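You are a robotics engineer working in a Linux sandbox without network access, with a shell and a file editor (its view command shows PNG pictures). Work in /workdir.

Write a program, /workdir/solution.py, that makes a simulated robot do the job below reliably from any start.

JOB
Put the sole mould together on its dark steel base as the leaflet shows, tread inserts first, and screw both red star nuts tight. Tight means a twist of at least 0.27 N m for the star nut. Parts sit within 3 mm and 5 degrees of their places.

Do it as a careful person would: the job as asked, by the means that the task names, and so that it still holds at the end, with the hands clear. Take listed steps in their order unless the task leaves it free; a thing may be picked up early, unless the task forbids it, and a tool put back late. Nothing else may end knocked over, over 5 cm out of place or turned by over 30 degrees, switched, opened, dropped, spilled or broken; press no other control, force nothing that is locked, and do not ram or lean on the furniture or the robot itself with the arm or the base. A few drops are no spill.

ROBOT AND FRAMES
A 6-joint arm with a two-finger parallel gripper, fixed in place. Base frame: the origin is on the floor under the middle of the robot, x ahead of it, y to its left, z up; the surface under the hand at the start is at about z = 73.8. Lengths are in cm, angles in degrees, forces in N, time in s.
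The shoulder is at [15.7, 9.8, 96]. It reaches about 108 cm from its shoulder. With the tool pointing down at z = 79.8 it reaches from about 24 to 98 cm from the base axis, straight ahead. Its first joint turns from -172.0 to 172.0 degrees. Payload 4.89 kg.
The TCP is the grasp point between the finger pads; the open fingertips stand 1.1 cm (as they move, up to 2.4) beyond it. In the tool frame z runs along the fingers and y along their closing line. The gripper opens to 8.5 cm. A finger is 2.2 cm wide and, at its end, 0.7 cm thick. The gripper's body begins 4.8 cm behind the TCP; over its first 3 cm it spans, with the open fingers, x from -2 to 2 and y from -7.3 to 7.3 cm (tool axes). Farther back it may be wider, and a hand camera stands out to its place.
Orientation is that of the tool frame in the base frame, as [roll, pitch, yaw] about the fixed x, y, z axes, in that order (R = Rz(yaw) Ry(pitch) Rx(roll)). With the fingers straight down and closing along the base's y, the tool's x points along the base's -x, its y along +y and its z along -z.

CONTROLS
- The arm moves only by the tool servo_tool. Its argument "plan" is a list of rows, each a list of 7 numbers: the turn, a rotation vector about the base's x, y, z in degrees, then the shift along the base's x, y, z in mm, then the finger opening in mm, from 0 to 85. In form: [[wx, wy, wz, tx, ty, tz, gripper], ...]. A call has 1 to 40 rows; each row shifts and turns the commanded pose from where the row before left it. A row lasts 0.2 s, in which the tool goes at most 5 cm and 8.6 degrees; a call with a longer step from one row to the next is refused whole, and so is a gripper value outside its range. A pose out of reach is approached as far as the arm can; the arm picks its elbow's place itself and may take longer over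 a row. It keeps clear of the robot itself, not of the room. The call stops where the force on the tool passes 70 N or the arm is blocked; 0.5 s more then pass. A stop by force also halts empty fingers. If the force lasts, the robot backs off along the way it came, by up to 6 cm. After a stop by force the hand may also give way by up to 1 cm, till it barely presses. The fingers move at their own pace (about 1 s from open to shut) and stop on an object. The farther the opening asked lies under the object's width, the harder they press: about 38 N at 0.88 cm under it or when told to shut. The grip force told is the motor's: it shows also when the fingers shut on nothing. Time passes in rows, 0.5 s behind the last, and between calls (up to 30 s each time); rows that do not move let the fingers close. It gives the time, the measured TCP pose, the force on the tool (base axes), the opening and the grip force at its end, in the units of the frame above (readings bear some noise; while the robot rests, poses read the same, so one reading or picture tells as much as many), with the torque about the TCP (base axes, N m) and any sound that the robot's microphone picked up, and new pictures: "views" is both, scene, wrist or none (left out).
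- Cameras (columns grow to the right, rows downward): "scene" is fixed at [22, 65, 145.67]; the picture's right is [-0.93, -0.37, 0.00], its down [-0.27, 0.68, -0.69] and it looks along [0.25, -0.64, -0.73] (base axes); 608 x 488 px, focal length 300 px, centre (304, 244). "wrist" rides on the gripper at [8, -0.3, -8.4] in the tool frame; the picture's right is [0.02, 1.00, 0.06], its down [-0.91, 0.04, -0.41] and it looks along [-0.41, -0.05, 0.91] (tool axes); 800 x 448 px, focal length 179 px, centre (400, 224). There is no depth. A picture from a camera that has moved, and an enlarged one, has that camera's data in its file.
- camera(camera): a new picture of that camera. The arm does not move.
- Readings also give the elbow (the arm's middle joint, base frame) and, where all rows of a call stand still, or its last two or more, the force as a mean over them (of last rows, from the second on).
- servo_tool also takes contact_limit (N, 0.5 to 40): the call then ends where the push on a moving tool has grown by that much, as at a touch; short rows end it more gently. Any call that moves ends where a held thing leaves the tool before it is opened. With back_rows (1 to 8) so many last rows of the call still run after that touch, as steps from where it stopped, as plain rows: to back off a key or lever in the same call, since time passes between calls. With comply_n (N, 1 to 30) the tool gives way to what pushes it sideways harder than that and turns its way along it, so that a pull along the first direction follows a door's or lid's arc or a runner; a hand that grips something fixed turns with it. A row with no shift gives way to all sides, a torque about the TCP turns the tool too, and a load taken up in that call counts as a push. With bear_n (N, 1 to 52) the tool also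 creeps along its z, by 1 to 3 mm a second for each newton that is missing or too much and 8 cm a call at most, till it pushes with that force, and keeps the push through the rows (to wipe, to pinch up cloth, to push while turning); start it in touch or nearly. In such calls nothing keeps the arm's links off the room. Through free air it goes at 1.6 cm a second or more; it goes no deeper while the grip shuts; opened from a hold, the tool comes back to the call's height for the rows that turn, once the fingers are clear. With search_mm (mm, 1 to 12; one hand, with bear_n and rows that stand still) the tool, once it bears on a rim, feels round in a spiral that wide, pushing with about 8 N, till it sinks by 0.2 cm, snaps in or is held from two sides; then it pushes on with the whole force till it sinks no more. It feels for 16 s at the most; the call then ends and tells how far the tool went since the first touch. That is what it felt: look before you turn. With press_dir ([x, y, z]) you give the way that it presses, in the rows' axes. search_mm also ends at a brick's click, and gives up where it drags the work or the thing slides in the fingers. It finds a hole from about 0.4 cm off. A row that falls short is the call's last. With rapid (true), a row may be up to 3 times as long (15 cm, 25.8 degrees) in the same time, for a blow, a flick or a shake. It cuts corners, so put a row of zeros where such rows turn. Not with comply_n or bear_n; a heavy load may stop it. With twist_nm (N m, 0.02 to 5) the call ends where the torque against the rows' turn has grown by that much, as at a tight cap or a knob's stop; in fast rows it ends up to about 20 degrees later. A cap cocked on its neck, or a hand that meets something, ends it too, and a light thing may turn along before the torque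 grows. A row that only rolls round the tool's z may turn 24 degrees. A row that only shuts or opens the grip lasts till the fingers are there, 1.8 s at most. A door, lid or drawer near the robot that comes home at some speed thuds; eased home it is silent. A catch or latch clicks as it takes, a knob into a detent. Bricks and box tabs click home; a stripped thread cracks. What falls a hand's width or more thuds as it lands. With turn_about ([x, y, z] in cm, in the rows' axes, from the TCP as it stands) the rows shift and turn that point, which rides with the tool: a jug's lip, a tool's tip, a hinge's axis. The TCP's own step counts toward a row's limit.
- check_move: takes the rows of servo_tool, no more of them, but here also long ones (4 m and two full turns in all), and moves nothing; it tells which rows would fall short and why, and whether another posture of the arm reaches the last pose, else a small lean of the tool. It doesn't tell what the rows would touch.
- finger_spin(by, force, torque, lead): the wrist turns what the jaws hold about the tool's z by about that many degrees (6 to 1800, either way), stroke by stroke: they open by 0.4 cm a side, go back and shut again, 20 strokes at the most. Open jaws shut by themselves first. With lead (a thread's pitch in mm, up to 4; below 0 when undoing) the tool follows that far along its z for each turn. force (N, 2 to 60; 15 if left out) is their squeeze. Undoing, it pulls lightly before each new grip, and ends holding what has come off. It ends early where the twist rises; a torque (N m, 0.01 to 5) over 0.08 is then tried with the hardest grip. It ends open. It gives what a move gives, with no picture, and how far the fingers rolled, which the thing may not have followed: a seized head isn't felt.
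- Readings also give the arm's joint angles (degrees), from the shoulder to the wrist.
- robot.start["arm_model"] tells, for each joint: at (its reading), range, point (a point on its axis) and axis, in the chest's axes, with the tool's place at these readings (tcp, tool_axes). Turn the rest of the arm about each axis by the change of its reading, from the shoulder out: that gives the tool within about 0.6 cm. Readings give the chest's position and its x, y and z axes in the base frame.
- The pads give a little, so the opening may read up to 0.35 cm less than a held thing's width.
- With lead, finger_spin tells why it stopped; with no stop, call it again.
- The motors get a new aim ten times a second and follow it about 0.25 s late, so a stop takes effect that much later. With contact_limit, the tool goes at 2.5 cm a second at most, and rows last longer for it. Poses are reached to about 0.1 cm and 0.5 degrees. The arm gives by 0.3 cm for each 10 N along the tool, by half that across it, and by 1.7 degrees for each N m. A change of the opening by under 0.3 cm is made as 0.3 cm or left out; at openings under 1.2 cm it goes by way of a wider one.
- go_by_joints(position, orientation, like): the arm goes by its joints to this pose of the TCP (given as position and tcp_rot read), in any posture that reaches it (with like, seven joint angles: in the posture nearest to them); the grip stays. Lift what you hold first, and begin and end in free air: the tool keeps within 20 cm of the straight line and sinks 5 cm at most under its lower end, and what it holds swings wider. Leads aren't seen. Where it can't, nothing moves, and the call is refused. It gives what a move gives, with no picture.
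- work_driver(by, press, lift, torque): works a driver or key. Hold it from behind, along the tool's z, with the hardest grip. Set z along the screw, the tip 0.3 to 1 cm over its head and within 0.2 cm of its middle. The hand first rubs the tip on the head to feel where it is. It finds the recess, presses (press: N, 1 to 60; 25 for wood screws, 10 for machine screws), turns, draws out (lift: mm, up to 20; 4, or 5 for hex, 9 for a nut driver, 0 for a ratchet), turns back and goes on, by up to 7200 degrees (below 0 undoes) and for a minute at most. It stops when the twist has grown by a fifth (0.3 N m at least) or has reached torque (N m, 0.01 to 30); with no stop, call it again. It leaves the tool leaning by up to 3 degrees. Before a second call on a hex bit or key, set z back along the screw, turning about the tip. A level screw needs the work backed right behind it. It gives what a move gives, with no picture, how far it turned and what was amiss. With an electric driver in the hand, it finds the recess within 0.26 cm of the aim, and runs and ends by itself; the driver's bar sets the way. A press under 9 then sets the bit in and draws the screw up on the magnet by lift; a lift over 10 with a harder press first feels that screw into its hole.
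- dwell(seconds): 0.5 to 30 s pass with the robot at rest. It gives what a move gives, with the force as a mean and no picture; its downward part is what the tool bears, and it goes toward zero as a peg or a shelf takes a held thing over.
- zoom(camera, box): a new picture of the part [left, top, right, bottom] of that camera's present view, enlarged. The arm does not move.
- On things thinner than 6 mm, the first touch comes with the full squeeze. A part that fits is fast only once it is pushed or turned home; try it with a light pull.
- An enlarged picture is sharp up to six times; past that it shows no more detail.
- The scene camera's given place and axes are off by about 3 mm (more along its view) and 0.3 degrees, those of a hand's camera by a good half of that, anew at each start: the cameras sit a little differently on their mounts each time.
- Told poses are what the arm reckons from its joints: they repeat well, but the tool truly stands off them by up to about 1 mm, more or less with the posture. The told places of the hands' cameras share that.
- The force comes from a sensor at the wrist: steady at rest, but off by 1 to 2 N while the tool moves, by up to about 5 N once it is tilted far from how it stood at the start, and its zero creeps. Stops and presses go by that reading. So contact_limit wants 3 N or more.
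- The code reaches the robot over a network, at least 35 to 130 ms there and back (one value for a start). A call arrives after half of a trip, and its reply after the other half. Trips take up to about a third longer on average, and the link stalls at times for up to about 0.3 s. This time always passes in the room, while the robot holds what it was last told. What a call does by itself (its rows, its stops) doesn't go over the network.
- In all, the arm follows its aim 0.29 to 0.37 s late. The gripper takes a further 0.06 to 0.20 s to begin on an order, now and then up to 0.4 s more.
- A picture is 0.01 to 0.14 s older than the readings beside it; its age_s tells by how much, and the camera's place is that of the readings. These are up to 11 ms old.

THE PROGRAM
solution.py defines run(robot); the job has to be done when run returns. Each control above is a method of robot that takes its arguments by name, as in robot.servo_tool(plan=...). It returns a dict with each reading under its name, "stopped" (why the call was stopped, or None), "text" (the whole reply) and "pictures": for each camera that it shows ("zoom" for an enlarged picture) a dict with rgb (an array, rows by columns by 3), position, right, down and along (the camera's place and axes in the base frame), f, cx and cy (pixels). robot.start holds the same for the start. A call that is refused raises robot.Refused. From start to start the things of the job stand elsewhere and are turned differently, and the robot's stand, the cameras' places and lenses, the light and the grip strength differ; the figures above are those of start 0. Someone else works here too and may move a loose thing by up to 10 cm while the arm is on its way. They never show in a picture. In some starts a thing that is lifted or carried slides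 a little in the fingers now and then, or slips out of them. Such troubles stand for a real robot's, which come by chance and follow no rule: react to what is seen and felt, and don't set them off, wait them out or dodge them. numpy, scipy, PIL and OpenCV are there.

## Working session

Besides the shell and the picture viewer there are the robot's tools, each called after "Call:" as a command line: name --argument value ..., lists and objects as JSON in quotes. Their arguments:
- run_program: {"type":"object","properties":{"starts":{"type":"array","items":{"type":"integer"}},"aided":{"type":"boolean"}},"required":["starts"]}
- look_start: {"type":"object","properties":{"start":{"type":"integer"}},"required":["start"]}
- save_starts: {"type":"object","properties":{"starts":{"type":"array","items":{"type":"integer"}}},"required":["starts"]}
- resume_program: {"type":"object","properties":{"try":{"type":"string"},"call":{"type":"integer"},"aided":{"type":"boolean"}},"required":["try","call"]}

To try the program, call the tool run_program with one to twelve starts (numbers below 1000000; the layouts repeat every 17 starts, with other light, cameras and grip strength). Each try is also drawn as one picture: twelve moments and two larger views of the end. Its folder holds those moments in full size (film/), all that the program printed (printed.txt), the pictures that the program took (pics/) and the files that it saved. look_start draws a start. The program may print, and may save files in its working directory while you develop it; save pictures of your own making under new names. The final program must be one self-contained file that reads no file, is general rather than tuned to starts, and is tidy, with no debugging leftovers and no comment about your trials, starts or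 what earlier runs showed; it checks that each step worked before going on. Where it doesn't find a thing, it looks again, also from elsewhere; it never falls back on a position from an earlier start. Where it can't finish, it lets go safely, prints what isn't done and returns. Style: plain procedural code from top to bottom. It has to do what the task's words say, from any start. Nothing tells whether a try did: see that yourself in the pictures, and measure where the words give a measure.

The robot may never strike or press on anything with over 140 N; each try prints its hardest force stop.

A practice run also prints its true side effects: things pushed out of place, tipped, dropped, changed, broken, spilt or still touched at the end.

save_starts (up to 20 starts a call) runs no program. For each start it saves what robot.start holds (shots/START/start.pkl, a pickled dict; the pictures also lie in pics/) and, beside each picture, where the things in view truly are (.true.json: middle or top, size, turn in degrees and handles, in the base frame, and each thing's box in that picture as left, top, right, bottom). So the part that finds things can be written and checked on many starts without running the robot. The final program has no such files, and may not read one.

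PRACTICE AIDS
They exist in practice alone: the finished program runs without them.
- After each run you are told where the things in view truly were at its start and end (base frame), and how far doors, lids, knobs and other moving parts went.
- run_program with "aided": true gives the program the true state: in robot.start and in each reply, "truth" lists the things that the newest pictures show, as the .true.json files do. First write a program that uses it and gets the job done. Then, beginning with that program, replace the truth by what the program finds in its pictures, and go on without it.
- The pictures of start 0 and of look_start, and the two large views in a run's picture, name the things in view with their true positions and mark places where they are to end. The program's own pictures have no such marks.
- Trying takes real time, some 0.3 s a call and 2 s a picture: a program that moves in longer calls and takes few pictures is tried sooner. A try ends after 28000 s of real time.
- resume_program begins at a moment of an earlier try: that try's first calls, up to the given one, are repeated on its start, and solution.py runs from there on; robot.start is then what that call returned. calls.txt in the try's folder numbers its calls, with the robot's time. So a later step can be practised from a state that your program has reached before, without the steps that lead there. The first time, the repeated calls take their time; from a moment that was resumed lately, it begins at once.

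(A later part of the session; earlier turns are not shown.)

View /workdir/pics/t.png

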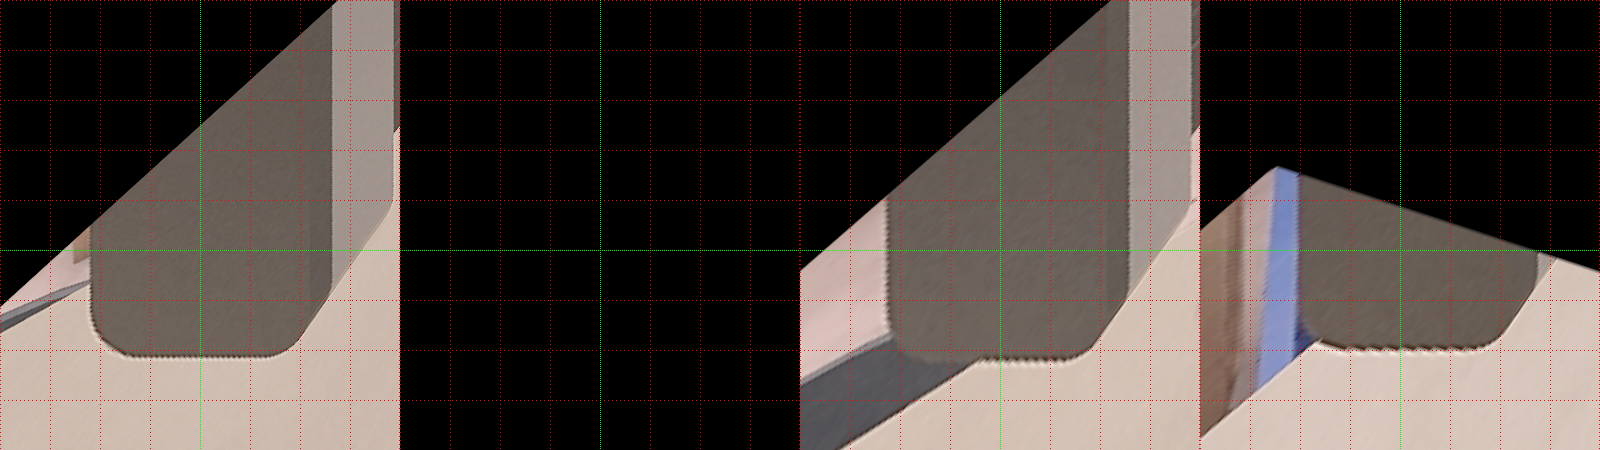

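```bash
cd /workdir && wc -l src/*.py && cat src/00_head.py src/10_parts.py src/20_arm.py
```

```text
  108 src/00_head.py
  147 src/10_parts.py
  127 src/20_arm.py
  242 src/30_eye.py
  280 src/40_find.py
  270 src/50_plan.py
  139 src/60_look.py
  291 src/70_act.py
   48 src/80_run.py
 1652 total
"""Assemble the sole mould on its base and tighten both star nuts.

Lengths are in mm, angles in degrees and forces in N. A pose is a 4 x 4 matrix in
the robot's base frame. Parts are found by matching their edges in pictures of the
wrist camera, which is first calibrated on the mould's base.
"""
from functools import lru_cache
from itertools import product
from types import SimpleNamespace as Record

import cv2
import numpy as np
from scipy import ndimage
from scipy.spatial.transform import Rotation


class Trouble(Exception):
    """A step did not work out."""


# ---------------------------------------------------------------- geometry

UP = np.array([0.0, 0.0, 1.0])


def pose(x=0.0, y=0.0, z=0.0, yaw=0.0, pitch=0.0, roll=0.0):
    a, b, c = np.cos(np.radians([yaw, pitch, roll]))
    p, q, r = np.sin(np.radians([yaw, pitch, roll]))
    return np.array([[a * b, a * q * r - p * c, a * q * c + p * r, x],
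                     [p * b, p * q * r + a * c, p * q * c - a * r, y],
                     [-q, b * r, b * c, z],
                     [0, 0, 0, 1]])


def nudge(step):
    """The pose made of a shift and a rotation vector."""
    T = pose(*step[:3])
    T[:3, :3] = Rotation.from_rotvec(step[3:], degrees=True).as_matrix()
    return T


def inverse(T):
    return np.linalg.inv(T)


def apply(T, points):
    return np.asarray(points, float) @ T[:3, :3].T + T[:3, 3]


def raised(T, height):
    T = T.copy()
    T[2, 3] += height
    return T


def turn_between(A, B):
    return Rotation.from_matrix(B[:3, :3] @ A[:3, :3].T).as_rotvec(degrees=True)


def length(v):
    return np.linalg.norm(v, axis=-1)


def unit(v):
    return v / (length(v)[..., None] + 1e-12)


def wrap(angle, period=360):
    return (angle + period / 2) % period - period / 2


def heading(v):
    return np.degrees(np.arctan2(v[1], v[0]))


def tilt_of(T):
    return np.degrees(np.arccos(np.clip(T[2, 2], -1, 1)))


def at_height(points, z):
    return np.c_[points, np.full(len(points), float(z))]


def circle(radius, x=0.0, y=0.0, n=36):
    a = np.arange(n) * 2 * np.pi / n
    return np.c_[x + radius * np.cos(a), y + radius * np.sin(a)]


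def oblong(x, y, cut=0.5):
    """A rectangle with these half sizes and with its corners cut off."""
    half = np.array([(x, cut - y), (x, y - cut), (x - cut, y), (cut - x, y)], float)
    return np.vstack([half, -half])


def resample(outline, n):
    """n evenly spaced points on a closed outline, and its direction at each."""
    sides = np.roll(outline, -1, 0) - outline
    ends = np.cumsum(length(sides))
    along = (np.arange(n) + 0.5) * ends[-1] / n
    i = np.searchsorted(ends, along)
    return outline[i] + sides[i] + unit(sides[i]) * (along - ends[i])[:, None], unit(sides[i])


def corners(box):
    """The corners of a box that is given by its ranges along x, y and z."""
    return np.array(list(product(*box)), float)


# ---------------------------------------------------------------- the things

def shape(tiers, rings=(), colour="any", count=1, period=360, rests=(0,), mark=None):
    """A thing's model.

    tiers are prisms (outline, bottom, top, chamfer), the widest first; rings are holes
    or marks (x, y, z, radius, goes through). The thing looks the same after a turn by
    period about its z (0: after any turn). rests are the pitches at which it can lie.
    mark is a patch (x, y, half width) that is patterned on top and blank underneath.
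    """
    solids = []
    for outline, low, high, chamfer in tiers:
        outline = np.array(outline, float)
        if cv2.contourArea(outline.astype(np.float32), oriented=True) < 0:
            outline = outline[::-1]
        corner = outline.min(0) - 2
        mask = np.zeros(((outline.max(0) + 2 - corner) * 5).astype(int)[::-1], np.uint8)
        cv2.fillPoly(mask, [((outline - corner) * 5).round().astype(np.int32)], 1)
        perimeter = cv2.arcLength(outline.astype(np.float32), True)
        rim, along = resample(outline, int(5.5 * perimeter ** 0.5))
        solids.append(Record(outline=outline, low=low, high=high, chamfer=chamfer, rim=rim,
                             along=along, corner=corner, mask=cv2.erode(mask, None, iterations=2),
                             points=np.vstack([at_height(rim, low), at_height(rim, high)])))
    body = solids[0]
    area = cv2.moments(body.outline.astype(np.float32))
    middle = np.array([area["m10"], area["m01"]]) / area["m00"]
    return Record(tiers=solids, body=body, rings=rings, colour=colour, count=count, period=period,
                  rests=rests, mark=mark, middle=np.r_[middle, (body.low + body.high) / 2],
                  radius=length(body.outline - middle).max(),
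                  points=np.vstack([tier.points for tier in solids]))


HEEL = [(-26.9, 21), (-41.5, 21.5), (-54, 21.2), (-64.4, 19.7), (-72.2, 16.2), (-77.6, 11.5),
        (-80.5, 6), (-81.4, 0), (-80.7, -5.4), (-78.1, -10.5), (-73, -15.5), (-65.8, -19.3),
        (-55.6, -21), (-41.6, -21.7), (-26.9, -22.4)]
WAIST = [(-25.1, 21.2), (-13.9, 20.8), (0.4, 22.8), (12.9, 25.3), (24.9, 27.9), (33.2, 29),
         (33.2, -29.2), (21.5, -29.1), (5.7, -27.2), (-6.7, -24.9), (-18, -23.6), (-25.1, -22.9)]
TOE = [(35, 29.3), (48.5, 28.8), (59.2, 26.5), (67.9, 22.3), (75.5, 16.8), (80.1, 10.3),
       (81.9, 3.4), (81, -4.1), (78, -10), (70.2, -17.9), (60.8, -23.2), (47.5, -26.9), (35, -28.6)]
ORANGE = [(-98, 1.1), (-98, 52), (-96.8, 54.8), (-94, 55.9), (94, 55.9), (96.8, 54.8),
          (98, 52), (98, 1.1), (83.1, 1.1), (82.4, 10), (77.1, 17.8), (69.7, 23.8),
          (60.2, 28.4), (49, 30.8), (36.9, 31.5), (24.6, 29.9), (0.2, 24.9), (-13.2, 23),
          (-40.5, 23.4), (-53.7, 23.2), (-65.2, 21.8), (-73.7, 18), (-79.8, 12.8), (-82.4, 8),
          (-83.1, 1.1)]
GREEN = [(-98, -1.1), (-98, -52), (-96.8, -54.8), (-94, -55.9), (94, -55.9), (96.8, -54.8),
         (98, -52), (98, -1.1), (82.6, -1.1), (82.1, -4.4), (78.1, -12.2), (71.3, -19.1),
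         (61.4, -24.8), (47.8, -28.5), (33.7, -30.3), (19.8, -30.6), (-19.1, -25), (-31.5, -24.1),
         (-56, -22.9), (-67, -21.1), (-74.9, -17), (-80.5, -11.6), (-82.6, -7.5), (-83.2, -1.1)]
STAR = [(13 * np.cos(a) + 7 * np.cos(a + b), 13 * np.sin(a) + 7 * np.sin(a + b))
        for a in np.radians(range(30, 360, 60)) for b in np.radians(np.arange(-98, 98, 19.6))]
PIN_PLACES = [(-70, 44), (70, 44), (-70, -44), (70, -44)]
STUD_PLACES = [(-111, 0), (111, 0)]
VENT_PLACES = [(-52, 0), (52, 0)]
DOWELS = [(-68, 4), (-40, 2.8), (-16, 4), (24, 2.8), (46, 4), (68, 2.8)]
RACK_SLOTS = (-75, -25, 25, 75)
BASE_HEIGHT = 24

# Hue, its tolerance, and the least and greatest saturation.
COLOURS = {"red": (0, 17, 0.35, 1), "copper": (21, 15, 0.35, 1), "brass": (46, 22, 0.25, 1),
           "blue": (220, 25, 0.3, 1), "steel": (0, 180, 0, 0.3), "any": (0, 180, 0, 1)}

SHAPES = {
    "base": shape([(oblong(135, 65, 3), -BASE_HEIGHT, 0, 1)]
                  + [(circle(r, x, n=12), 0, 7, 1.2) for x, r in DOWELS]
                  + [(circle(5, *p, n=18), 0, 40, 1) for p in STUD_PLACES]
                  + [(oblong(12, 12) + (x, 0), -BASE_HEIGHT, -18, 2) for x in (-146, 146)],
                  [(*p, -1, 6.3, False) for p in PIN_PLACES]
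                  + [(112, y, 0.2, 6, False) for y in (-44, 44)]),
    "leaflet": shape([(oblong(210, 150) + (0, 150), -3, 0, 0),
                      (oblong(200.5, 43.5) + (0, 51.2), 0, 0.1, 0),
                      (oblong(59, 28.2) + (126, 45.3), 0, 0.1, 0)]),
    "top plate": shape([(oblong(127.2, 56, 39), 0, 8, 0.5), (oblong(31.5, 14, 3), 8, 24, 0.8)],
                       [(*p, 7.6, 6.9, True) for p in PIN_PLACES]
                       + [(*p, 7.6, 6.2, True) for p in STUD_PLACES]
                       + [(*p, 7.6, 3.5, True) for p in VENT_PLACES]
                       + [(0, 0, 23.4, 6.4, False)], "steel", period=180),
    "rack": shape([(oblong(100, 18, 2), 0, 26, 0.8)], [(25, 0, 25.5, 3.8, False)], count=2),
    "orange wall": shape([(ORANGE, 0, 14, 0.5)],
                         [(-70, 44, 13.7, 6.8, True), (70, 44, 13.7, 6.8, True),
                          (88, 44, 14.1, 6, False)], "steel"),
    "green wall": shape([(GREEN, 0, 14, 0.5)],
                        [(-70, -44, 13.7, 6.8, True), (70, -44, 13.7, 6.8, True),
                         (88, -44, 14.1, 6, False)], "steel"),
    "heel insert": shape([(HEEL, 0, 8.7, 0.4)], [(-68, 0, 8.4, 4.7, True), (-40, 0, 8.4, 3.5, True)],
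                         "brass", rests=(0, 90, 180), mark=(-54, 0, 5.5)),
    "waist insert": shape([(WAIST, 0, 9, 0.4)],
                          [(-16, 0, 8.7, 4.7, True), (4, 0, 8.7, 8.7, True), (24, 0, 8.7, 3.5, True)],
                          "brass", rests=(0, 90, 180)),
    "toe insert": shape([(TOE, 0, 8.7, 0.4)], [(46, 0, 8.4, 4.7, True), (68, 0, 8.4, 3.5, True)],
                        "brass", rests=(0, -90, 180), mark=(54, 14, 5.5)),
    "star nut": shape([(STAR, 9, 21, 1), (circle(9), 0, 9, 0)], [(0, 0, 20.5, 5.9, False)],
                      "red", count=2, period=60, rests=(0, 90, 180)),
    "collar": shape([(circle(14), 0, 9, 0.2)], [(0, 0, 8.8, 5.7, True)], "steel", count=2, period=0),
    "sprue bush": shape([(circle(12), 21, 32, 1), (circle(6), 0, 21, 0)], [(0, 0, 32, 3.5, False)],
                        "brass", period=0, rests=(0, 90, 180)),
    "size slug": shape([(circle(8), 0, 13, 0.6)], [],
                       "copper", period=0, rests=(0, 90, 180), mark=(0, 0, 4)),
    "vent pin": shape([(circle(7), 8, 20, 1.2), (circle(3, n=18), 0, 8, 0)], [],
                      "blue", count=2, period=0, rests=(0, 90, 180)),
    "guide pin": shape([(circle(6), 2.5, 50, 2.5), (circle(3.6), 0, 2.5, 0)], [(0, 0, 50, 3.5, False)],
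                       "steel", count=4, period=0, rests=(90,)),
}

# The places of the parts on the base, in the order of the leaflet's steps.
SEATS = {
    "waist insert": [(0, 0, 0)],
    "heel insert": [(0, 0, 0)],
    "toe insert": [(0, 0, 0)],
    "size slug": [(4, 0, 0)],
    "guide pin": [(*p, -18) for p in PIN_PLACES],
    "orange wall": [(0, 0, 0)],
    "green wall": [(0, 0, 0)],
    "top plate": [(0, 0, 14)],
    "vent pin": [(*p, 14) for p in VENT_PLACES],
    "sprue bush": [(0, 0, 17)],
    "collar": [(*p, 22) for p in STUD_PLACES],
    "star nut": [(*p, 31) for p in STUD_PLACES],
}


def make_thing(kind, T):
    return Record(kind=kind, shape=SHAPES[kind], pose=T, score=0.0, placed=False, drags=0)


def put(thing, T, **changes):
    """A copy of the thing at another pose."""
    return Record(**{**vars(thing), "pose": T, **changes})


def centre(thing):
    return apply(thing.pose, thing.shape.middle)


def distance_to(thing, T):
    """How far the thing stands off the pose T, leaving aside turns that do not change it."""
    period = thing.shape.period
    points = thing.shape.points if period > 60 else thing.shape.points * UP
    return min(length(apply(thing.pose, points) - apply(T @ pose(yaw=yaw), points)).max()
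               for yaw in range(0, 360, period or 360))


def within(tier, points):
    """Which points, in the thing's own frame, lie inside the tier's outline."""
    cell = np.clip((points[..., :2] - tier.corner) * 5, 0, np.array(tier.mask.shape[::-1]) - 1)
    return tier.mask[cell[..., 1].astype(int), cell[..., 0].astype(int)] > 0


# ---------------------------------------------------------------- the arm

SHOULDER = np.array([60, 0, 960])    # where the first two joints' axes meet
WRIST = np.array([0, 0, -242])       # where the last two meet, in the tool frame
OFFSET = 134                         # how far the wrist stands out of the arm's plane
DOWN = pose(pitch=180)               # fingers straight down, camera on the robot's side

arm = Record(robot=None, reply=None, at=None, aim=None, grip=85.0, held=None, hold=None)


def note(reply):
    arm.reply = reply
    arm.at = pose(*np.multiply(reply["position"], 10), *reply["tcp_rot"][::-1])
    return reply


def tool(x, y, z, yaw=0.0, lean=0.0, roll=0.0):
    """A tool pose; lean turns it about the fingers' closing line."""
    return pose(x, y, z, yaw, lean, roll) @ DOWN


def first_joint(T):
    wrist = apply(T, WRIST)[:2] - SHOULDER[:2]
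    return heading(wrist) - np.degrees(np.arcsin(min(1, OFFSET / length(wrist))))


def forearm_end(T):
    """Both ends of the link between the forearm and the wrist, for a tool pose."""
    sideways = pose(yaw=first_joint(T))[:3, 1]
    outer = apply(T, WRIST) + 100 * unit(np.cross(sideways, T[:3, 2]))
    return outer - OFFSET * sideways, outer


def reachable(T):
    stretch = forearm_end(T)[0] - SHOULDER
    return length(stretch) < 808 and length(stretch[:2]) > 165


def within_reach(T):
    """The pose, shifted towards the middle of the arm's range until the arm gets there."""
    out = T[:2, 3] - SHOULDER[:2]
    for radius in np.linspace(length(out), 550, 100):
        shifted = pose(*unit(out) * radius - out) @ T
        if reachable(shifted):
            break
    return shifted


def coordinates(T):
    """The arguments of tool() for a pose, with the yaw in the wrist's range."""
    yaw, lean, roll = Rotation.from_matrix((T @ DOWN)[:3, :3]).as_euler("ZYX", degrees=True)
    middle = first_joint(T)
    return np.r_[T[:3, 3], middle + wrap(yaw - middle), lean, roll]


def between(A, B, step):
    """Tool poses on the straight way from A to B, at most step mm apart."""
    a, b = coordinates(A), coordinates(B)
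    n = int(max(length((b - a)[:3]) / step, length((b - a)[3:]) / 7.5)) + 1
    return [tool(*c) for c in np.linspace(a, b, n + 1)]


def move(*goals, step=30, rest=1, **options):
    """Go straight from pose to pose, step mm a row, then rest some rows. False if stopped."""
    aims = [arm.aim]
    for goal in goals:
        if not np.allclose(goal, aims[-1]):
            aims += between(aims[-1], goal, step)[1:]
    aims += [goals[-1]] * max(rest, len(aims) == 1)
    rows = [np.r_[turn_between(A, B), (B - A)[:3, 3], arm.grip].tolist() for A, B in zip(aims, aims[1:])]
    for i in range(0, len(rows), 40):
        if note(arm.robot.servo_tool(plan=rows[i:i + 40], **options))["stopped"]:
            arm.aim = arm.at.copy()
            return False
    drifted = rest >= 3 and length((arm.at - aims[-1])[:3, 3]) > 1.2
    arm.aim = arm.at.copy() if drifted else aims[-1]
    return True


def bear(force, shift=(0, 0, 0), **options):
    """Push straight down with this force, and keep pushing through a shift."""
    n = int(length(shift) / 6)
    plan = [[0, 0, 0, 0, 0, 0, arm.grip]] * 3 + [[0, 0, 0, *np.divide(shift, n or 1).tolist(), arm.grip]] * n
    note(arm.robot.servo_tool(plan=plan, bear_n=force, press_dir=[0, 0, -1], **options))
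    arm.aim = arm.at.copy()


def settle(goal, tolerance):
    """Go gently to a pose nearby, and take out the error that the joints leave."""
    aim = goal
    for _ in range(5):
        if not move(aim, step=5, rest=int(aim is goal), contact_limit=12):
            move(raised(arm.aim, 15), step=8, rest=3)
            raise Trouble("the hand met something that was not seen")
        error = (goal - arm.at)[:3, 3]
        if length(error * (1, 1, 0.5)) < tolerance:
            break
        aim = pose(*0.8 * error) @ arm.aim


def set_grip(width):
    arm.grip = float(np.clip(width, 0, 85))
    note(arm.robot.servo_tool(plan=[[0, 0, 0, 0, 0, 0, arm.grip]]))


def opening():
    return 10 * arm.reply["gripper_width"]


def holding():
    return opening() > arm.grip + 4


def fingertip(width):
    """How far the fingertips stand beyond the TCP at this opening."""
    return np.sqrt(55 ** 2 - (width / 2 - 6.2) ** 2) - 31.2


def finger_boxes(width):
    """Boxes round both fingers, in the tool frame."""
    half, tip = width / 2, fingertip(width)
    boxes = [((-11, 11), (half, half + 7.5), (tip - 38, tip)),
             ((-9, 9), (half + 2, half + 12), (tip - 38, tip - 17)),
             ((-14, 14), (half + 2, half + 24), (tip - 52, tip - 38)),
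             ((-20, 20), (half + 2, half / 2 + 52), (-78, tip - 52))]
    return boxes + [(x, (-y[1], -y[0]), z) for x, y, z in boxes]
```

```bash
cd /workdir && cat src/30_eye.py src/40_find.py
```

```text
# ---------------------------------------------------------------- seeing

eye = Record(mount=None, f=None, size=None, error=np.eye(4))
RESTING = (5, 5, 1.0, 0.1, 0.1, 5)    # how far each coordinate of a fitted pose may stray
LOOSE = (3, 3, 3, 10, 10, 10)
GLARE = 243                           # brightness from which colours are washed out
MARGIN = 160                          # room round a plan for the largest pattern


def camera_pose(picture):
    T = np.eye(4)
    axes = np.transpose([picture[k] for k in ("right", "down", "along")])
    T[:3, :3] = Rotation.from_matrix(axes).as_matrix()
    T[:3, 3] = np.multiply(picture["position"], 10)
    return T


def lens(view):
    """The calibrated pose of the camera that took a view."""
    return view.told @ eye.error


def project(view, points):
    q = apply(inverse(lens(view)), points)
    return q[:, :2] / np.maximum(q[:, 2:], 1) * view.f + view.centre


def sample(image, pixels):
    pixels = pixels.astype(np.float32).reshape(len(pixels), -1, 2)
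    return cv2.remap(image, pixels, None, cv2.INTER_LINEAR)


def make_view(picture):
    """A picture with its camera, its grain, and a mask of what the hand leaves free."""
    view = Record(rgb=picture["rgb"], told=camera_pose(picture), f=picture["f"], tool=arm.at,
                  centre=np.array([picture["cx"], picture["cy"]]) - 0.5)
    free = np.full(view.rgb.shape[:2], 255, np.uint8)
    for box in finger_boxes(opening()):
        hull = cv2.convexHull(project(view, apply(arm.at, corners(box))).astype(np.int32))
        cv2.fillConvexPoly(free, hull, 0)
    view.free = cv2.erode(free, None, iterations=4, borderValue=0)
    slope = ndimage.gaussian_filter(view.rgb.astype(np.float32), (1.3, 0.8, 0), (0, 1, 0))
    view.grain = max(0.5, float(np.median(length(slope[::3, ::3]))))
    return view


def look(points):
    """An enlarged wrist picture that takes in these points."""
    q = apply(inverse(arm.at @ eye.mount), points)
    pixels = np.clip(q[:, :2] / np.maximum(q[:, 2:], 1) * eye.f + eye.size / 2, 0, eye.size)
    half = eye.size / 2 * np.clip((np.ptp(pixels, axis=0) / eye.size).max(), 1 / 6, 1)
    middle = np.clip((pixels.min(0) + pixels.max(0)) / 2, half, eye.size - half)
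    box = np.r_[middle - half, middle + half].round().astype(int).tolist()
    return make_view(arm.robot.zoom(camera="wrist", box=box)["pictures"]["zoom"])


def in_view(view, points):
    return sample(view.free, project(view, points))[:, 0] == 255


def hidden(points, origin, things):
    """Which of the points the things hide from a camera at origin."""
    result = np.zeros(len(points), bool)
    for thing in things:
        into = inverse(thing.pose)
        p = apply(into, points)
        ray = unit(apply(into, origin) - p) + 1e-9
        for tier in thing.shape.tiers:
            a = (np.r_[tier.outline.min(0), tier.low] - p) / ray
            b = (np.r_[tier.outline.max(0), tier.high - tier.chamfer] - p) / ray
            near, far = np.maximum(np.minimum(a, b).max(1), 0.8), np.maximum(a, b).min(1)
            hit = np.flatnonzero(near < far)
            if len(hit):
                along = np.linspace(near[hit], far[hit], 9)[..., None]
                result[hit] |= within(tier, p[hit] + along * ray[hit]).any(0)
    return result


def model_edges(thing, view, others=()):
    """Points on the thing's edges that the view should show, and their directions."""
    origin = lens(view)[:3, 3]
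    e = apply(inverse(thing.pose), origin)
    edges = []
    for tier in thing.shape.tiers:
        p, t = tier.rim, tier.along
        out = np.c_[t[:, 1], -t[:, 0]]
        side = ((e[:2] - p) * out).sum(1)
        facing = side > 0
        bevel = facing | (side + e[2] - tier.high > 0)
        for keep, rim, z in ((bevel, p, tier.high - tier.chamfer),
                             (~bevel & (e[2] > tier.high), p - out * tier.chamfer, tier.high),
                             (facing | (e[2] < tier.low), p, tier.low)):
            edges.append(np.c_[at_height(rim, z), at_height(t, 0)][keep])
        for i in np.flatnonzero(facing != np.roll(facing, 1)):
            x, y = p[i] if abs(side[i]) < abs(side[i - 1]) else p[i - 1]
            edges += [[(x, y, z, 0, 0, 1)]
                      for z in np.arange(tier.low + 1, tier.high - tier.chamfer - 0.5, 1.5)]
    for x, y, z, radius, through in thing.shape.rings:
        if e[2] > z or through and e[2] < 0:
            p, t = resample(circle(radius, x, y), 24)
            edges.append(np.c_[at_height(p, z if e[2] > z else 0.3), at_height(t, 0)])
    edges = np.vstack(edges)
    points = apply(thing.pose, edges[:, :3])
    keep = in_view(view, points) & ~hidden(points, origin, [thing, *others])
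    return points[keep], edges[keep, 3:] @ thing.pose[:3, :3].T


def nearest_edges(view, points, directions, span):
    """Search span mm to both sides of each model edge for the picture's edge.

    Gives the offsets in mm, the way in which each is measured, and which were found.
    """
    camera = lens(view)
    q = apply(inverse(camera), points)
    pixels = project(view, points)
    along = unit(project(view, points + 0.1 * directions) - pixels)
    across = np.c_[along[:, 1], -along[:, 0]]
    way = np.c_[across, -(across * q[:, :2]).sum(1) / q[:, 2]] * view.f / q[:, 2:]
    scale = length(way)
    width = np.maximum(span * scale, 1.5)[:, None]
    steps = np.arange(-int(width.max()) - 3, int(width.max()) + 3.1, 0.5)
    line = pixels[:, None] + steps[:, None] * across[:, None]
    profile = np.mean([sample(view.rgb, line + k * along[:, None]) for k in (-1.5, 0, 1.5)], 0)
    slope = 2 * length(ndimage.gaussian_filter1d(profile, 1.6, axis=1, order=1))
    peak = (slope >= np.roll(slope, 1, 1)) & (slope > np.roll(slope, -1, 1))
    peak &= (slope > 2.5 * view.grain) & (abs(steps) <= width) & (sample(view.free, line) > 0)
    merit = peak * np.minimum(slope, 30 * view.grain) ** 0.5 * np.exp(-(steps / width) ** 2)
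    k, i = merit.argmax(1), np.arange(len(points))
    a, b, c = slope[i, k - 1], slope[i, k], slope[i, k + 1]
    offset = steps[k] + 0.25 * np.clip((a - c) / (a - 2 * b + c - 1e-9), -1, 1)
    return offset / scale, unit(way) @ camera[:3, :3].T, merit[i, k] > 0


def leverage(frame, points, ways):
    """How far each point goes along its way for small shifts and turns of a frame."""
    ways = ways @ frame[:3, :3]
    return np.c_[ways, np.radians(np.cross(apply(inverse(frame), points), ways))]


def fit(thing, views, stray, others=(), span=2.5, frame=np.eye(4), calibrate=False):
    """The thing at the pose where its edges fit the views best.

    stray tells how far it may shift along and turn about the frame's axes. Its score is
    the share of its edges that were found. With calibrate, the camera's place on the
    hand is fitted as well.
    """
    thing = put(thing, thing.pose)
    stray = np.r_[stray, (2, 2, 2, 0.3, 0.3, 0.3) if calibrate else ()]
    total = np.zeros(len(stray))
    slacks = [max(1, length(lens(view)[:3, 3] - centre(thing)) / 230) for view in views]
    for reach in np.r_[span, np.geomspace(span, 0.6, 5)]:
        pivot = frame.copy()
        pivot[:3, 3] = centre(thing)
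        table = []
        for view, slack in zip(views, slacks):
            points, directions = model_edges(thing, view, others)
            if len(points) >= 12:
                offsets, ways, found = nearest_edges(view, points, directions, reach * slack)
                table.append(np.c_[offsets, found, leverage(pivot, points, ways),
                                   -leverage(lens(view), points, ways)] / slack)
        if not table:
            return put(thing, thing.pose, score=0.0)
        table = np.vstack(table)
        offsets, found, rows = table[:, 0], table[:, 1] > 0, table[:, 2:2 + len(stray)]
        step = np.zeros(len(stray))
        for softness in (0.7, 0.4, 0.25, 0.25):
            weight = found / (1 + ((offsets - rows @ step) / (softness * reach)) ** 2)
            step = np.linalg.solve(rows.T * weight @ rows + np.diag(stray ** -2.0),
                                   rows.T @ (weight * offsets) - total * stray ** -2.0)
        total += step
        thing.pose = pivot @ nudge(step[:6]) @ inverse(pivot) @ thing.pose
        if calibrate:
            eye.error = eye.error @ nudge(step[6:])
        thing.score = np.mean(found & (abs(offsets - rows @ step) < 0.5))
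    return thing


def top_view(view, image, z, low, size):
    """An image of the view, mapped onto the level plane z at 1 mm a pixel."""
    square = np.array([(0, 0), (100, 0), (100, 100), (0, 100)]) + lens(view)[:2, 3]
    mapping = cv2.getPerspectiveTransform(project(view, at_height(square, z)).astype(np.float32),
                                          (square - low).astype(np.float32))
    return cv2.warpPerspective(image, mapping, size)


def coloured(rgb, colour):
    """Which pixels have this colour; glare turns brass and copper pale."""
    hue, saturation, value = cv2.split(cv2.cvtColor(rgb.astype(np.float32), cv2.COLOR_RGB2HSV))
    wanted, tolerance, least, most = COLOURS[colour]
    glare = (value > GLARE) & (hue < 90) & (colour in ("brass", "copper"))
    return (abs(wrap(hue - wanted)) <= tolerance) & (saturation >= least) & (saturation <= most) | glare


def make_plan(views, z, low, high):
    """The views merged on the level plane z: its colours, and its edges in 12 directions."""
    size = tuple((high - low).astype(int).tolist())
    x, y = np.meshgrid(*(np.arange(n, dtype=np.float32) for n in size), sparse=True)
    nearest = np.full(size[::-1], np.inf, np.float32)
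    field = np.zeros(size[::-1], np.complex64)
    plan = Record(low=low, rgb=np.zeros((*size[::-1], 3), np.uint8), edges={})
    for view in views:
        foot = (lens(view)[:3, 3] - np.r_[low, z]).astype(np.float32)
        distance = (x - foot[0]) ** 2 + (y - foot[1]) ** 2 + foot[2] ** 2
        take = (cv2.erode(top_view(view, view.free, z, low, size), None) == 255) & (distance < nearest)
        smooth = cv2.GaussianBlur(view.rgb, (0, 0), max(0.8, 0.5 * view.f / foot[2]))
        flat = top_view(view, smooth, z, low, size)
        slope = cv2.Sobel(flat, cv2.CV_32F, 1, 0)[take] + 1j * cv2.Sobel(flat, cv2.CV_32F, 0, 1)[take]
        field[take] = (slope ** 2).sum(1) / (8 * view.grain) ** 2
        nearest[take], plan.rgb[take] = distance[take], flat[take]
    strength = np.clip(np.sqrt(abs(field)) - 1.5, 0, 4.4)
    field /= abs(field) + 1e-6
    for k in range(12):
        agreement = np.clip(3 * (field * complex(np.exp(-2j * np.pi * k / 12))).real - 1.7, 0, 1)
        edges = np.pad(cv2.dilate((strength * agreement + 0.5).astype(np.uint8), np.ones((2, 2))), MARGIN)
        for i, j in product((0, 1), (0, 1)):
            plan.edges[k, i, j] = edges[i::2, j::2].copy()
    return plan


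def match(plan, points, directions, yaws, colour="any", least=0.6):
    """Where a flat pattern of up to 63 edge points fits the plan: (x, y, yaw, share found)."""
    points = points @ (1, 1j)
    normals = np.angle(directions @ (1j, -1), deg=True)
    allowed = cv2.dilate(coloured(plan.rgb[1::2, 1::2], colour).astype(np.uint8), None, iterations=5)
    rows, columns = allowed.shape
    best, best_yaw = np.zeros_like(allowed), np.zeros(allowed.shape)
    for yaw in yaws:
        total = np.zeros_like(best)
        turned = np.round(points * np.exp(1j * np.radians(yaw))) + MARGIN * (1 + 1j)
        for p, k in zip(turned, np.round((normals + yaw) / 15).astype(int) % 12):
            (top, i), (left, j) = divmod(int(p.imag), 2), divmod(int(p.real), 2)
            total += plan.edges[k, i, j][top:top + rows, left:left + columns]
        best_yaw[total > best] = yaw
        np.maximum(best, total, out=best)
    shares = best * allowed / np.float32(4 * len(points))
    places = []
    while len(places) < 60 and shares.max() > least:
        row, column = np.unravel_index(shares.argmax(), shares.shape)
        places.append((*plan.low + (2 * column - 0.5, 2 * row - 0.5), best_yaw[row, column], shares.max()))
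        cv2.circle(shares, (int(column), int(row)), 2, 0, -1)
    return places


# ---------------------------------------------------------------- finding things

bench = Record(level=None, base=None, leaflet=None, things=[])
BENCH_LOW, BENCH_HIGH = np.array([200, -760]), np.array([1120, 760])
MAP_CORNER, MAP_SIZE = np.array([-200, -1000]), np.array([1500, 2000])
LARGE_KINDS = ["top plate", "rack", "orange wall", "green wall", "heel insert", "waist insert", "toe insert"]
SMALL_KINDS = ["star nut", "collar", "sprue bush", "size slug", "vent pin", "guide pin"]
RAISED_FLOORS = [12, 24, 36, 46]    # heights at which a part may lie on other things
SEEN = 0.45    # the least score of a thing that counts as seen
CLEAR = 0.7    # below this score, a part is looked at again before it is gripped
SURE = 0.8     # below this score, a better match is still looked for


def relief(things):
    """A map of heights, 1 mm a cell, of the base, the leaflet and these things."""
    slabs = []
    for thing in [bench.base, *things]:
        for tier in thing.shape.tiers:
            points = apply(thing.pose, tier.points)
            outline = apply(thing.pose, at_height(tier.outline, tier.high))[:, :2]
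            if abs(thing.pose[2, 2]) < 0.99:
                outline = cv2.convexHull(points[:, :2].astype(np.float32))[:, 0]
            slabs.append((points[:, 2].max(), outline))
    for y in range(6, 301, 6):
        strip = apply(bench.leaflet.pose, at_height(oblong(212, 26) + (0, y + 20), 0))
        slabs.append((apply(bench.leaflet.pose, [0, y, 0])[2], strip[:, :2]))
    heights = np.full(MAP_SIZE[::-1], bench.level, np.float32)
    for top, outline in sorted(slabs, key=lambda slab: slab[0]):
        cv2.fillPoly(heights, [((outline - MAP_CORNER) * 8).astype(np.int32)], float(top), shift=3)
    return heights


def ground_at(heights, points):
    cells = np.clip(points[:, :2] - MAP_CORNER + 0.5, 0, MAP_SIZE - 1).astype(int)
    return heights[cells[:, 1], cells[:, 0]]


def floor_of(thing):
    """How high above the table the thing's lowest point is."""
    return apply(thing.pose, thing.shape.points)[:, 2].min() - bench.level


def lying(kind, rest):
    """The pose of a thing that lies at this pitch on the level 0, centred on the origin."""
    T = pose(pitch=rest) @ pose(*-SHAPES[kind].middle)
    return raised(T, -apply(T, SHAPES[kind].points)[:, 2].min())


def pattern(kind, rest):
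    """The height, points and directions of the edges that a lying thing shows; and yaws to try."""
    form, T = SHAPES[kind], lying(kind, rest)
    if abs(rest) == 90:
        level = apply(T, form.middle)[2]
        outlines = [cv2.convexHull(apply(T, tier.points)[:, :2].astype(np.float32))[:, 0]
                    for tier in form.tiers]
    else:
        face = form.body.low if rest == 180 else form.body.high
        level = apply(T, [0, 0, face])[2]
        outlines = [form.body.outline] + [circle(r, x, y) for x, y, z, r, through in form.rings
                                          if through or abs(z - face) < 1.5]
        outlines = [apply(T, at_height(outline, face))[:, :2] for outline in outlines]
    weights = np.sqrt([length(np.ptp(outline, axis=0)) for outline in outlines])
    edges = [resample(outline, int(n)) for outline, n in zip(outlines, 63 * weights / weights.sum())]
    points, directions = map(np.vstack, zip(*edges))
    yaws = np.arange(0, 360 if rest % 180 else form.period or 1, np.clip(90 / length(points).max(), 0.8, 10))
    return level, points, directions, yaws


def face_points(thing):
    """Points on the upper face of the thing's body, a little way in from its rim."""
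    body = thing.shape.body
    height = (body.low + body.high + thing.pose[2, 2] * (body.high - body.low)) / 2
    return apply(thing.pose, at_height(body.rim + 3 * body.along[:, ::-1] * (-1, 1), height))


def best_views(views, thing, least=0.3):
    """The one or two views that show the thing best."""
    points = face_points(thing)
    shown = [(in_view(view, points).mean(), view) for view in views]
    shown.sort(key=lambda s: length(lens(s[1])[:3, 3] - points[0]) / (s[0] + 0.01))
    return [view for share, view in shown if share >= least][:2]


def has_colour(thing, views):
    points = face_points(thing)
    rgb = np.vstack([sample(view.rgb, project(view, points))[in_view(view, points)] for view in views])
    weights = np.where(rgb.max(2) > GLARE, 0.15, 1)
    return np.average(coloured(rgb, thing.shape.colour), weights=weights) > 0.4


def neighbours(thing):
    """The other things that might hide some of this one."""
    gaps = [(length(centre(t) - centre(thing)), t) for t in [bench.base, *bench.things] if t.score >= SEEN]
    return [t for gap, t in gaps
            if gap < t.shape.radius + thing.shape.radius + 20 and (t.kind != thing.kind or gap > 12)]


def stands_plainly(thing):
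    """Whether the thing stands flat on the table, or a guide pin in its rack."""
    floor = 4 if thing.kind == "guide pin" else 0
    return abs(floor_of(thing) - floor) < 2.5 and abs(wrap(tilt_of(thing.pose), 180)) < 2


def shows_other_face(thing, views):
    """Whether close views show the thing's blank face instead of its marked one, or the reverse."""
    if not thing.shape.mark or abs(thing.pose[2, 2]) < 0.7:
        return False
    x, y, half = thing.shape.mark
    upright, steps = thing.pose[2, 2] > 0, np.arange(-half, half, 0.25)
    points = apply(thing.pose, corners([x + steps, y + steps, [upright * thing.shape.body.high]]))
    contrasts = []
    for view in views:
        if view.f > 2.3 * length(lens(view)[:3, 3] - points[0]) and in_view(view, points).all():
            patch = sample(view.rgb, project(view, points).reshape(len(steps), -1)).astype(np.float32)
            detail = cv2.GaussianBlur(patch, (0, 0), 1) - cv2.GaussianBlur(patch, (0, 0), 4)
            contrasts.append(detail.std() / view.grain)
    return bool(contrasts) and (max(contrasts) > 2) != upright


def refit(thing, views):
    """The loose thing, fitted anew to the views; a wrong colour or face lowers its score."""
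    if not views or not has_colour(thing, views):
        return put(thing, thing.pose, score=0.0)
    thing = fit(thing, views, RESTING if stands_plainly(thing) else LOOSE, neighbours(thing))
    thing.score -= 0.35 * shows_other_face(thing, views)
    return thing


def guesses_by_edges(kind, scan, floors):
    form = SHAPES[kind]
    ground = relief([t for t in things_of(*LARGE_KINDS) if t.shape.radius > 0.8 * form.radius and t.kind != kind])
    guesses = []
    for rest, floor in product(form.rests, floors):
        level, points, directions, yaws = pattern(kind, rest)
        plan = make_plan(scan.views, bench.level + floor + level, scan.low, scan.high)
        for x, y, yaw, share in match(plan, points, directions, yaws, form.colour):
            guess = make_thing(kind, pose(x, y, bench.level + floor, yaw) @ lying(kind, rest))
            under = np.percentile(ground_at(ground, face_points(guess)), 75 if floor else 25)
            if abs(under - bench.level - floor) < 5.5:
                guesses.append((share, guess.pose))
    return sorted(guesses, key=lambda guess: -guess[0])[:4 + 4 * form.count + 2 * len(floors)]


def guesses_aslant(kind, scan):
    """Poses in which a thing may lean on others, from a coarse search of tilted planes."""
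    form, half = SHAPES[kind], (scan.high - scan.low) / 2
    patterns = [(lying(kind, rest), *pattern(kind, rest)) for rest in form.rests]
    guesses = []
    for pitch, roll in np.vstack([(0, 0), circle(16, n=6), circle(33, n=10)]):
        frame = pose(*scan.low + half, bench.level + 40, 0, pitch, roll)
        views = [Record(**{**vars(view), "told": inverse(frame) @ view.told}) for view in scan.views]
        reach = 30 + 1.2 * np.hypot(pitch, roll)
        for z in np.arange(-reach, reach + 7, 15):
            plan = make_plan(views, z, -half, half)
            for rested, level, points, directions, yaws in patterns:
                places = match(plan, points, directions, yaws[::1 + (len(yaws) > 60)], form.colour, 0.4)
                guesses += [(share, frame @ pose(x, y, z - level, yaw) @ rested) for x, y, yaw, share in places[:3]]
    things = [make_thing(kind, T) for _, T in sorted(guesses, key=lambda guess: -guess[0])]
    things = [t for t in things if -25 < floor_of(t) < 75][:80]
    things = [fit(t, scan.views, (9, 9, 15, 15, 15, 9), neighbours(t), min(6, form.radius / 4 + 1)) for t in things]
    return [t.pose for t in sorted(things, key=lambda t: -t.score) if floor_of(t) > -4][:8]


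def guesses_by_blue(scan):
    """The ways in which a vent pin could lie at each small blue patch."""
    size = tuple((scan.high - scan.low).astype(int).tolist())
    ground = cv2.dilate(relief(things_of(*LARGE_KINDS, "star nut", "collar")), np.ones((11, 11)))
    spots = []
    for view in scan.views:
        blue = coloured(cv2.GaussianBlur(view.rgb, (0, 0), 1.5), "blue") * view.free
        blue = (top_view(view, blue, bench.level + 14, scan.low, size) > 127).astype(np.uint8)
        for area, (x, y) in zip(*cv2.connectedComponentsWithStats(blue)[2:]):
            if 50 < area[4] < 500 and cv2.getRectSubPix(blue, (70, 70), (x, y)).sum() < 800:
                spot = np.r_[scan.low + (x, y), bench.level + 14]
                spots.append((spot, lens(view)[:3, 3] - spot))
    spots.sort(key=lambda s: length(s[1]))
    attitudes = [(0, 0), (180, 0)] + [(90, yaw) for yaw in range(0, 360, 30)]
    guesses = []
    for i, (spot, ray) in enumerate(spots):
        if all(length(spot - other) > 12 for other, _ in spots[:i]):
            top = ground_at(ground, spot[None])[0] - bench.level
            ways = [(0, *a) for a in attitudes]
            if top > 5:
                ways += [(top - 8, 0, 0)] + [(top, *a) for a in attitudes]
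            for floor, rest, yaw in ways:
                T = pose(0, 0, bench.level + floor, yaw) @ lying("vent pin", rest)
                rise = centre(make_thing("vent pin", T))[2] - spot[2]
                guesses.append((1, pose(*(spot + ray * rise / ray[2])[:2]) @ T))
    return guesses


def candidates(kind, scan, floors, expected=()):
    """What looks like this kind of thing, lying at one of these heights; the best first."""
    if kind == "vent pin":
        guesses = guesses_by_blue(scan)
    else:
        guesses = guesses_by_edges(kind, scan, floors)
    if kind == "guide pin":
        guesses += [(0.95, rack.pose @ pose(x, 0, 4)) for rack in things_of("rack") for x in RACK_SLOTS]
    found = []
    for share, T in guesses + [(1, T) for T in expected]:
        thing = make_thing(kind, T)
        thing = refit(thing, best_views(scan.views, thing))
        behind = apply(pose(roll=60) @ inverse(bench.leaflet.pose), centre(thing))[1] > 190
        strayed = max(0, abs(thing.pose[2, 3] - T[2, 3]) - 1.5)
        thing.score -= 0.7 * (1 - share) + 0.05 * strayed + 0.3 * behind + 0.08 * (tilt_of(T) > 1)
        found += [thing] * int(thing.score >= SEEN)
    return sorted(found, key=lambda thing: -thing.score)


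def seats_of(kind):
    return [bench.base.pose @ pose(*place) for place in SEATS[kind]]


def things_of(*kinds):
    return [thing for thing in bench.things if thing.kind in kinds and thing.score >= SEEN]


def is_at(thing, T):
    return thing.score >= SEEN and distance_to(thing, T) < 2.2


def adopt(new):
    """Enter a thing that was found, unless better matches have taken its place or its kind."""
    rivals = [t for t in things_of(*LARGE_KINDS, *SMALL_KINDS) if t.shape.radius < 3.2 * new.shape.radius
              and length((centre(new) - centre(t))[:2]) < min(25, new.shape.radius + 5)]
    kin = [t for t in things_of(new.kind) if not any(t is rival for rival in rivals)]
    if len(kin) == new.shape.count:
        rivals.append(min(kin, key=lambda t: t.score + t.placed))
    if any(t.placed or t.score > new.score - 0.03 for t in rivals):
        return
    for rival in rivals:
        rival.score = 0.0
    lost = [t for t in bench.things if t.kind == new.kind and t.score < SEEN]
    if lost:
        old = min(lost, key=lambda t: length(centre(t) - centre(new)))
        old.pose, old.score = new.pose, new.score
    else:
        bench.things.append(new)


def review(scan):
    """Check the known things against a new scan, and search it for the doubtful ones."""
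    for thing in bench.things:
        best = best_views(scan.views, thing, 0.8)
        if best and not thing.placed and thing.score >= SEEN:
            again = refit(thing, best)
            thing.score = again.score
            thing.pose = again.pose if again.score >= SEEN else thing.pose
    for floors, kinds in product(([0], RAISED_FLOORS), (LARGE_KINDS, SMALL_KINDS)):
        found = []
        for kind in kinds:
            if sum(t.placed or t.score >= SURE for t in things_of(kind)) < SHAPES[kind].count:
                lost = [t.pose for t in bench.things if t.kind == kind and t.score < SEEN]
                found += candidates(kind, scan, floors, lost)
        for new in sorted(found, key=lambda thing: -thing.score):
            adopt(new)


def find_leaflet(views):
    """The leaflet: its lower edge behind the base is found first, then its sides."""
    low = bench.base.pose[:2, 3] + (110, -122)
    plan = make_plan(views, bench.level + 5, low, low + (150, 244))
    line = np.c_[np.linspace(-120, 120, 63), np.zeros(63)]
    edges = match(plan, line, np.tile((1, 0), (63, 1)), np.arange(-110, -70, 0.3))[:40]
    edges = [e for i, e in enumerate(edges) if all(abs(e[0] - other[0]) > 5 for other in edges[:i])]
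    guesses = [pose(x, y, bench.level + 5, yaw, roll=60) @ pose(along)
               for x, y, yaw, _ in edges for along in range(-140, 141, 8)]
    fits = [fit(make_thing("leaflet", T), views, (9, 9, 0.01, 0.01, 0.01, 5), span=7) for T in guesses]
    return max(fits, key=lambda leaflet: leaflet.score, default=None)


def mask_leaflet(view):
    board = apply(bench.leaflet.pose, at_height(resample(oblong(213, 153) + (0, 150), 400)[0], 0))
    board = board[apply(inverse(lens(view)), board)[:, 2] > 10]
    if len(board) > 2:
        cv2.fillConvexPoly(view.free, cv2.convexHull(project(view, board).astype(np.int32)), 0)
    return view
```

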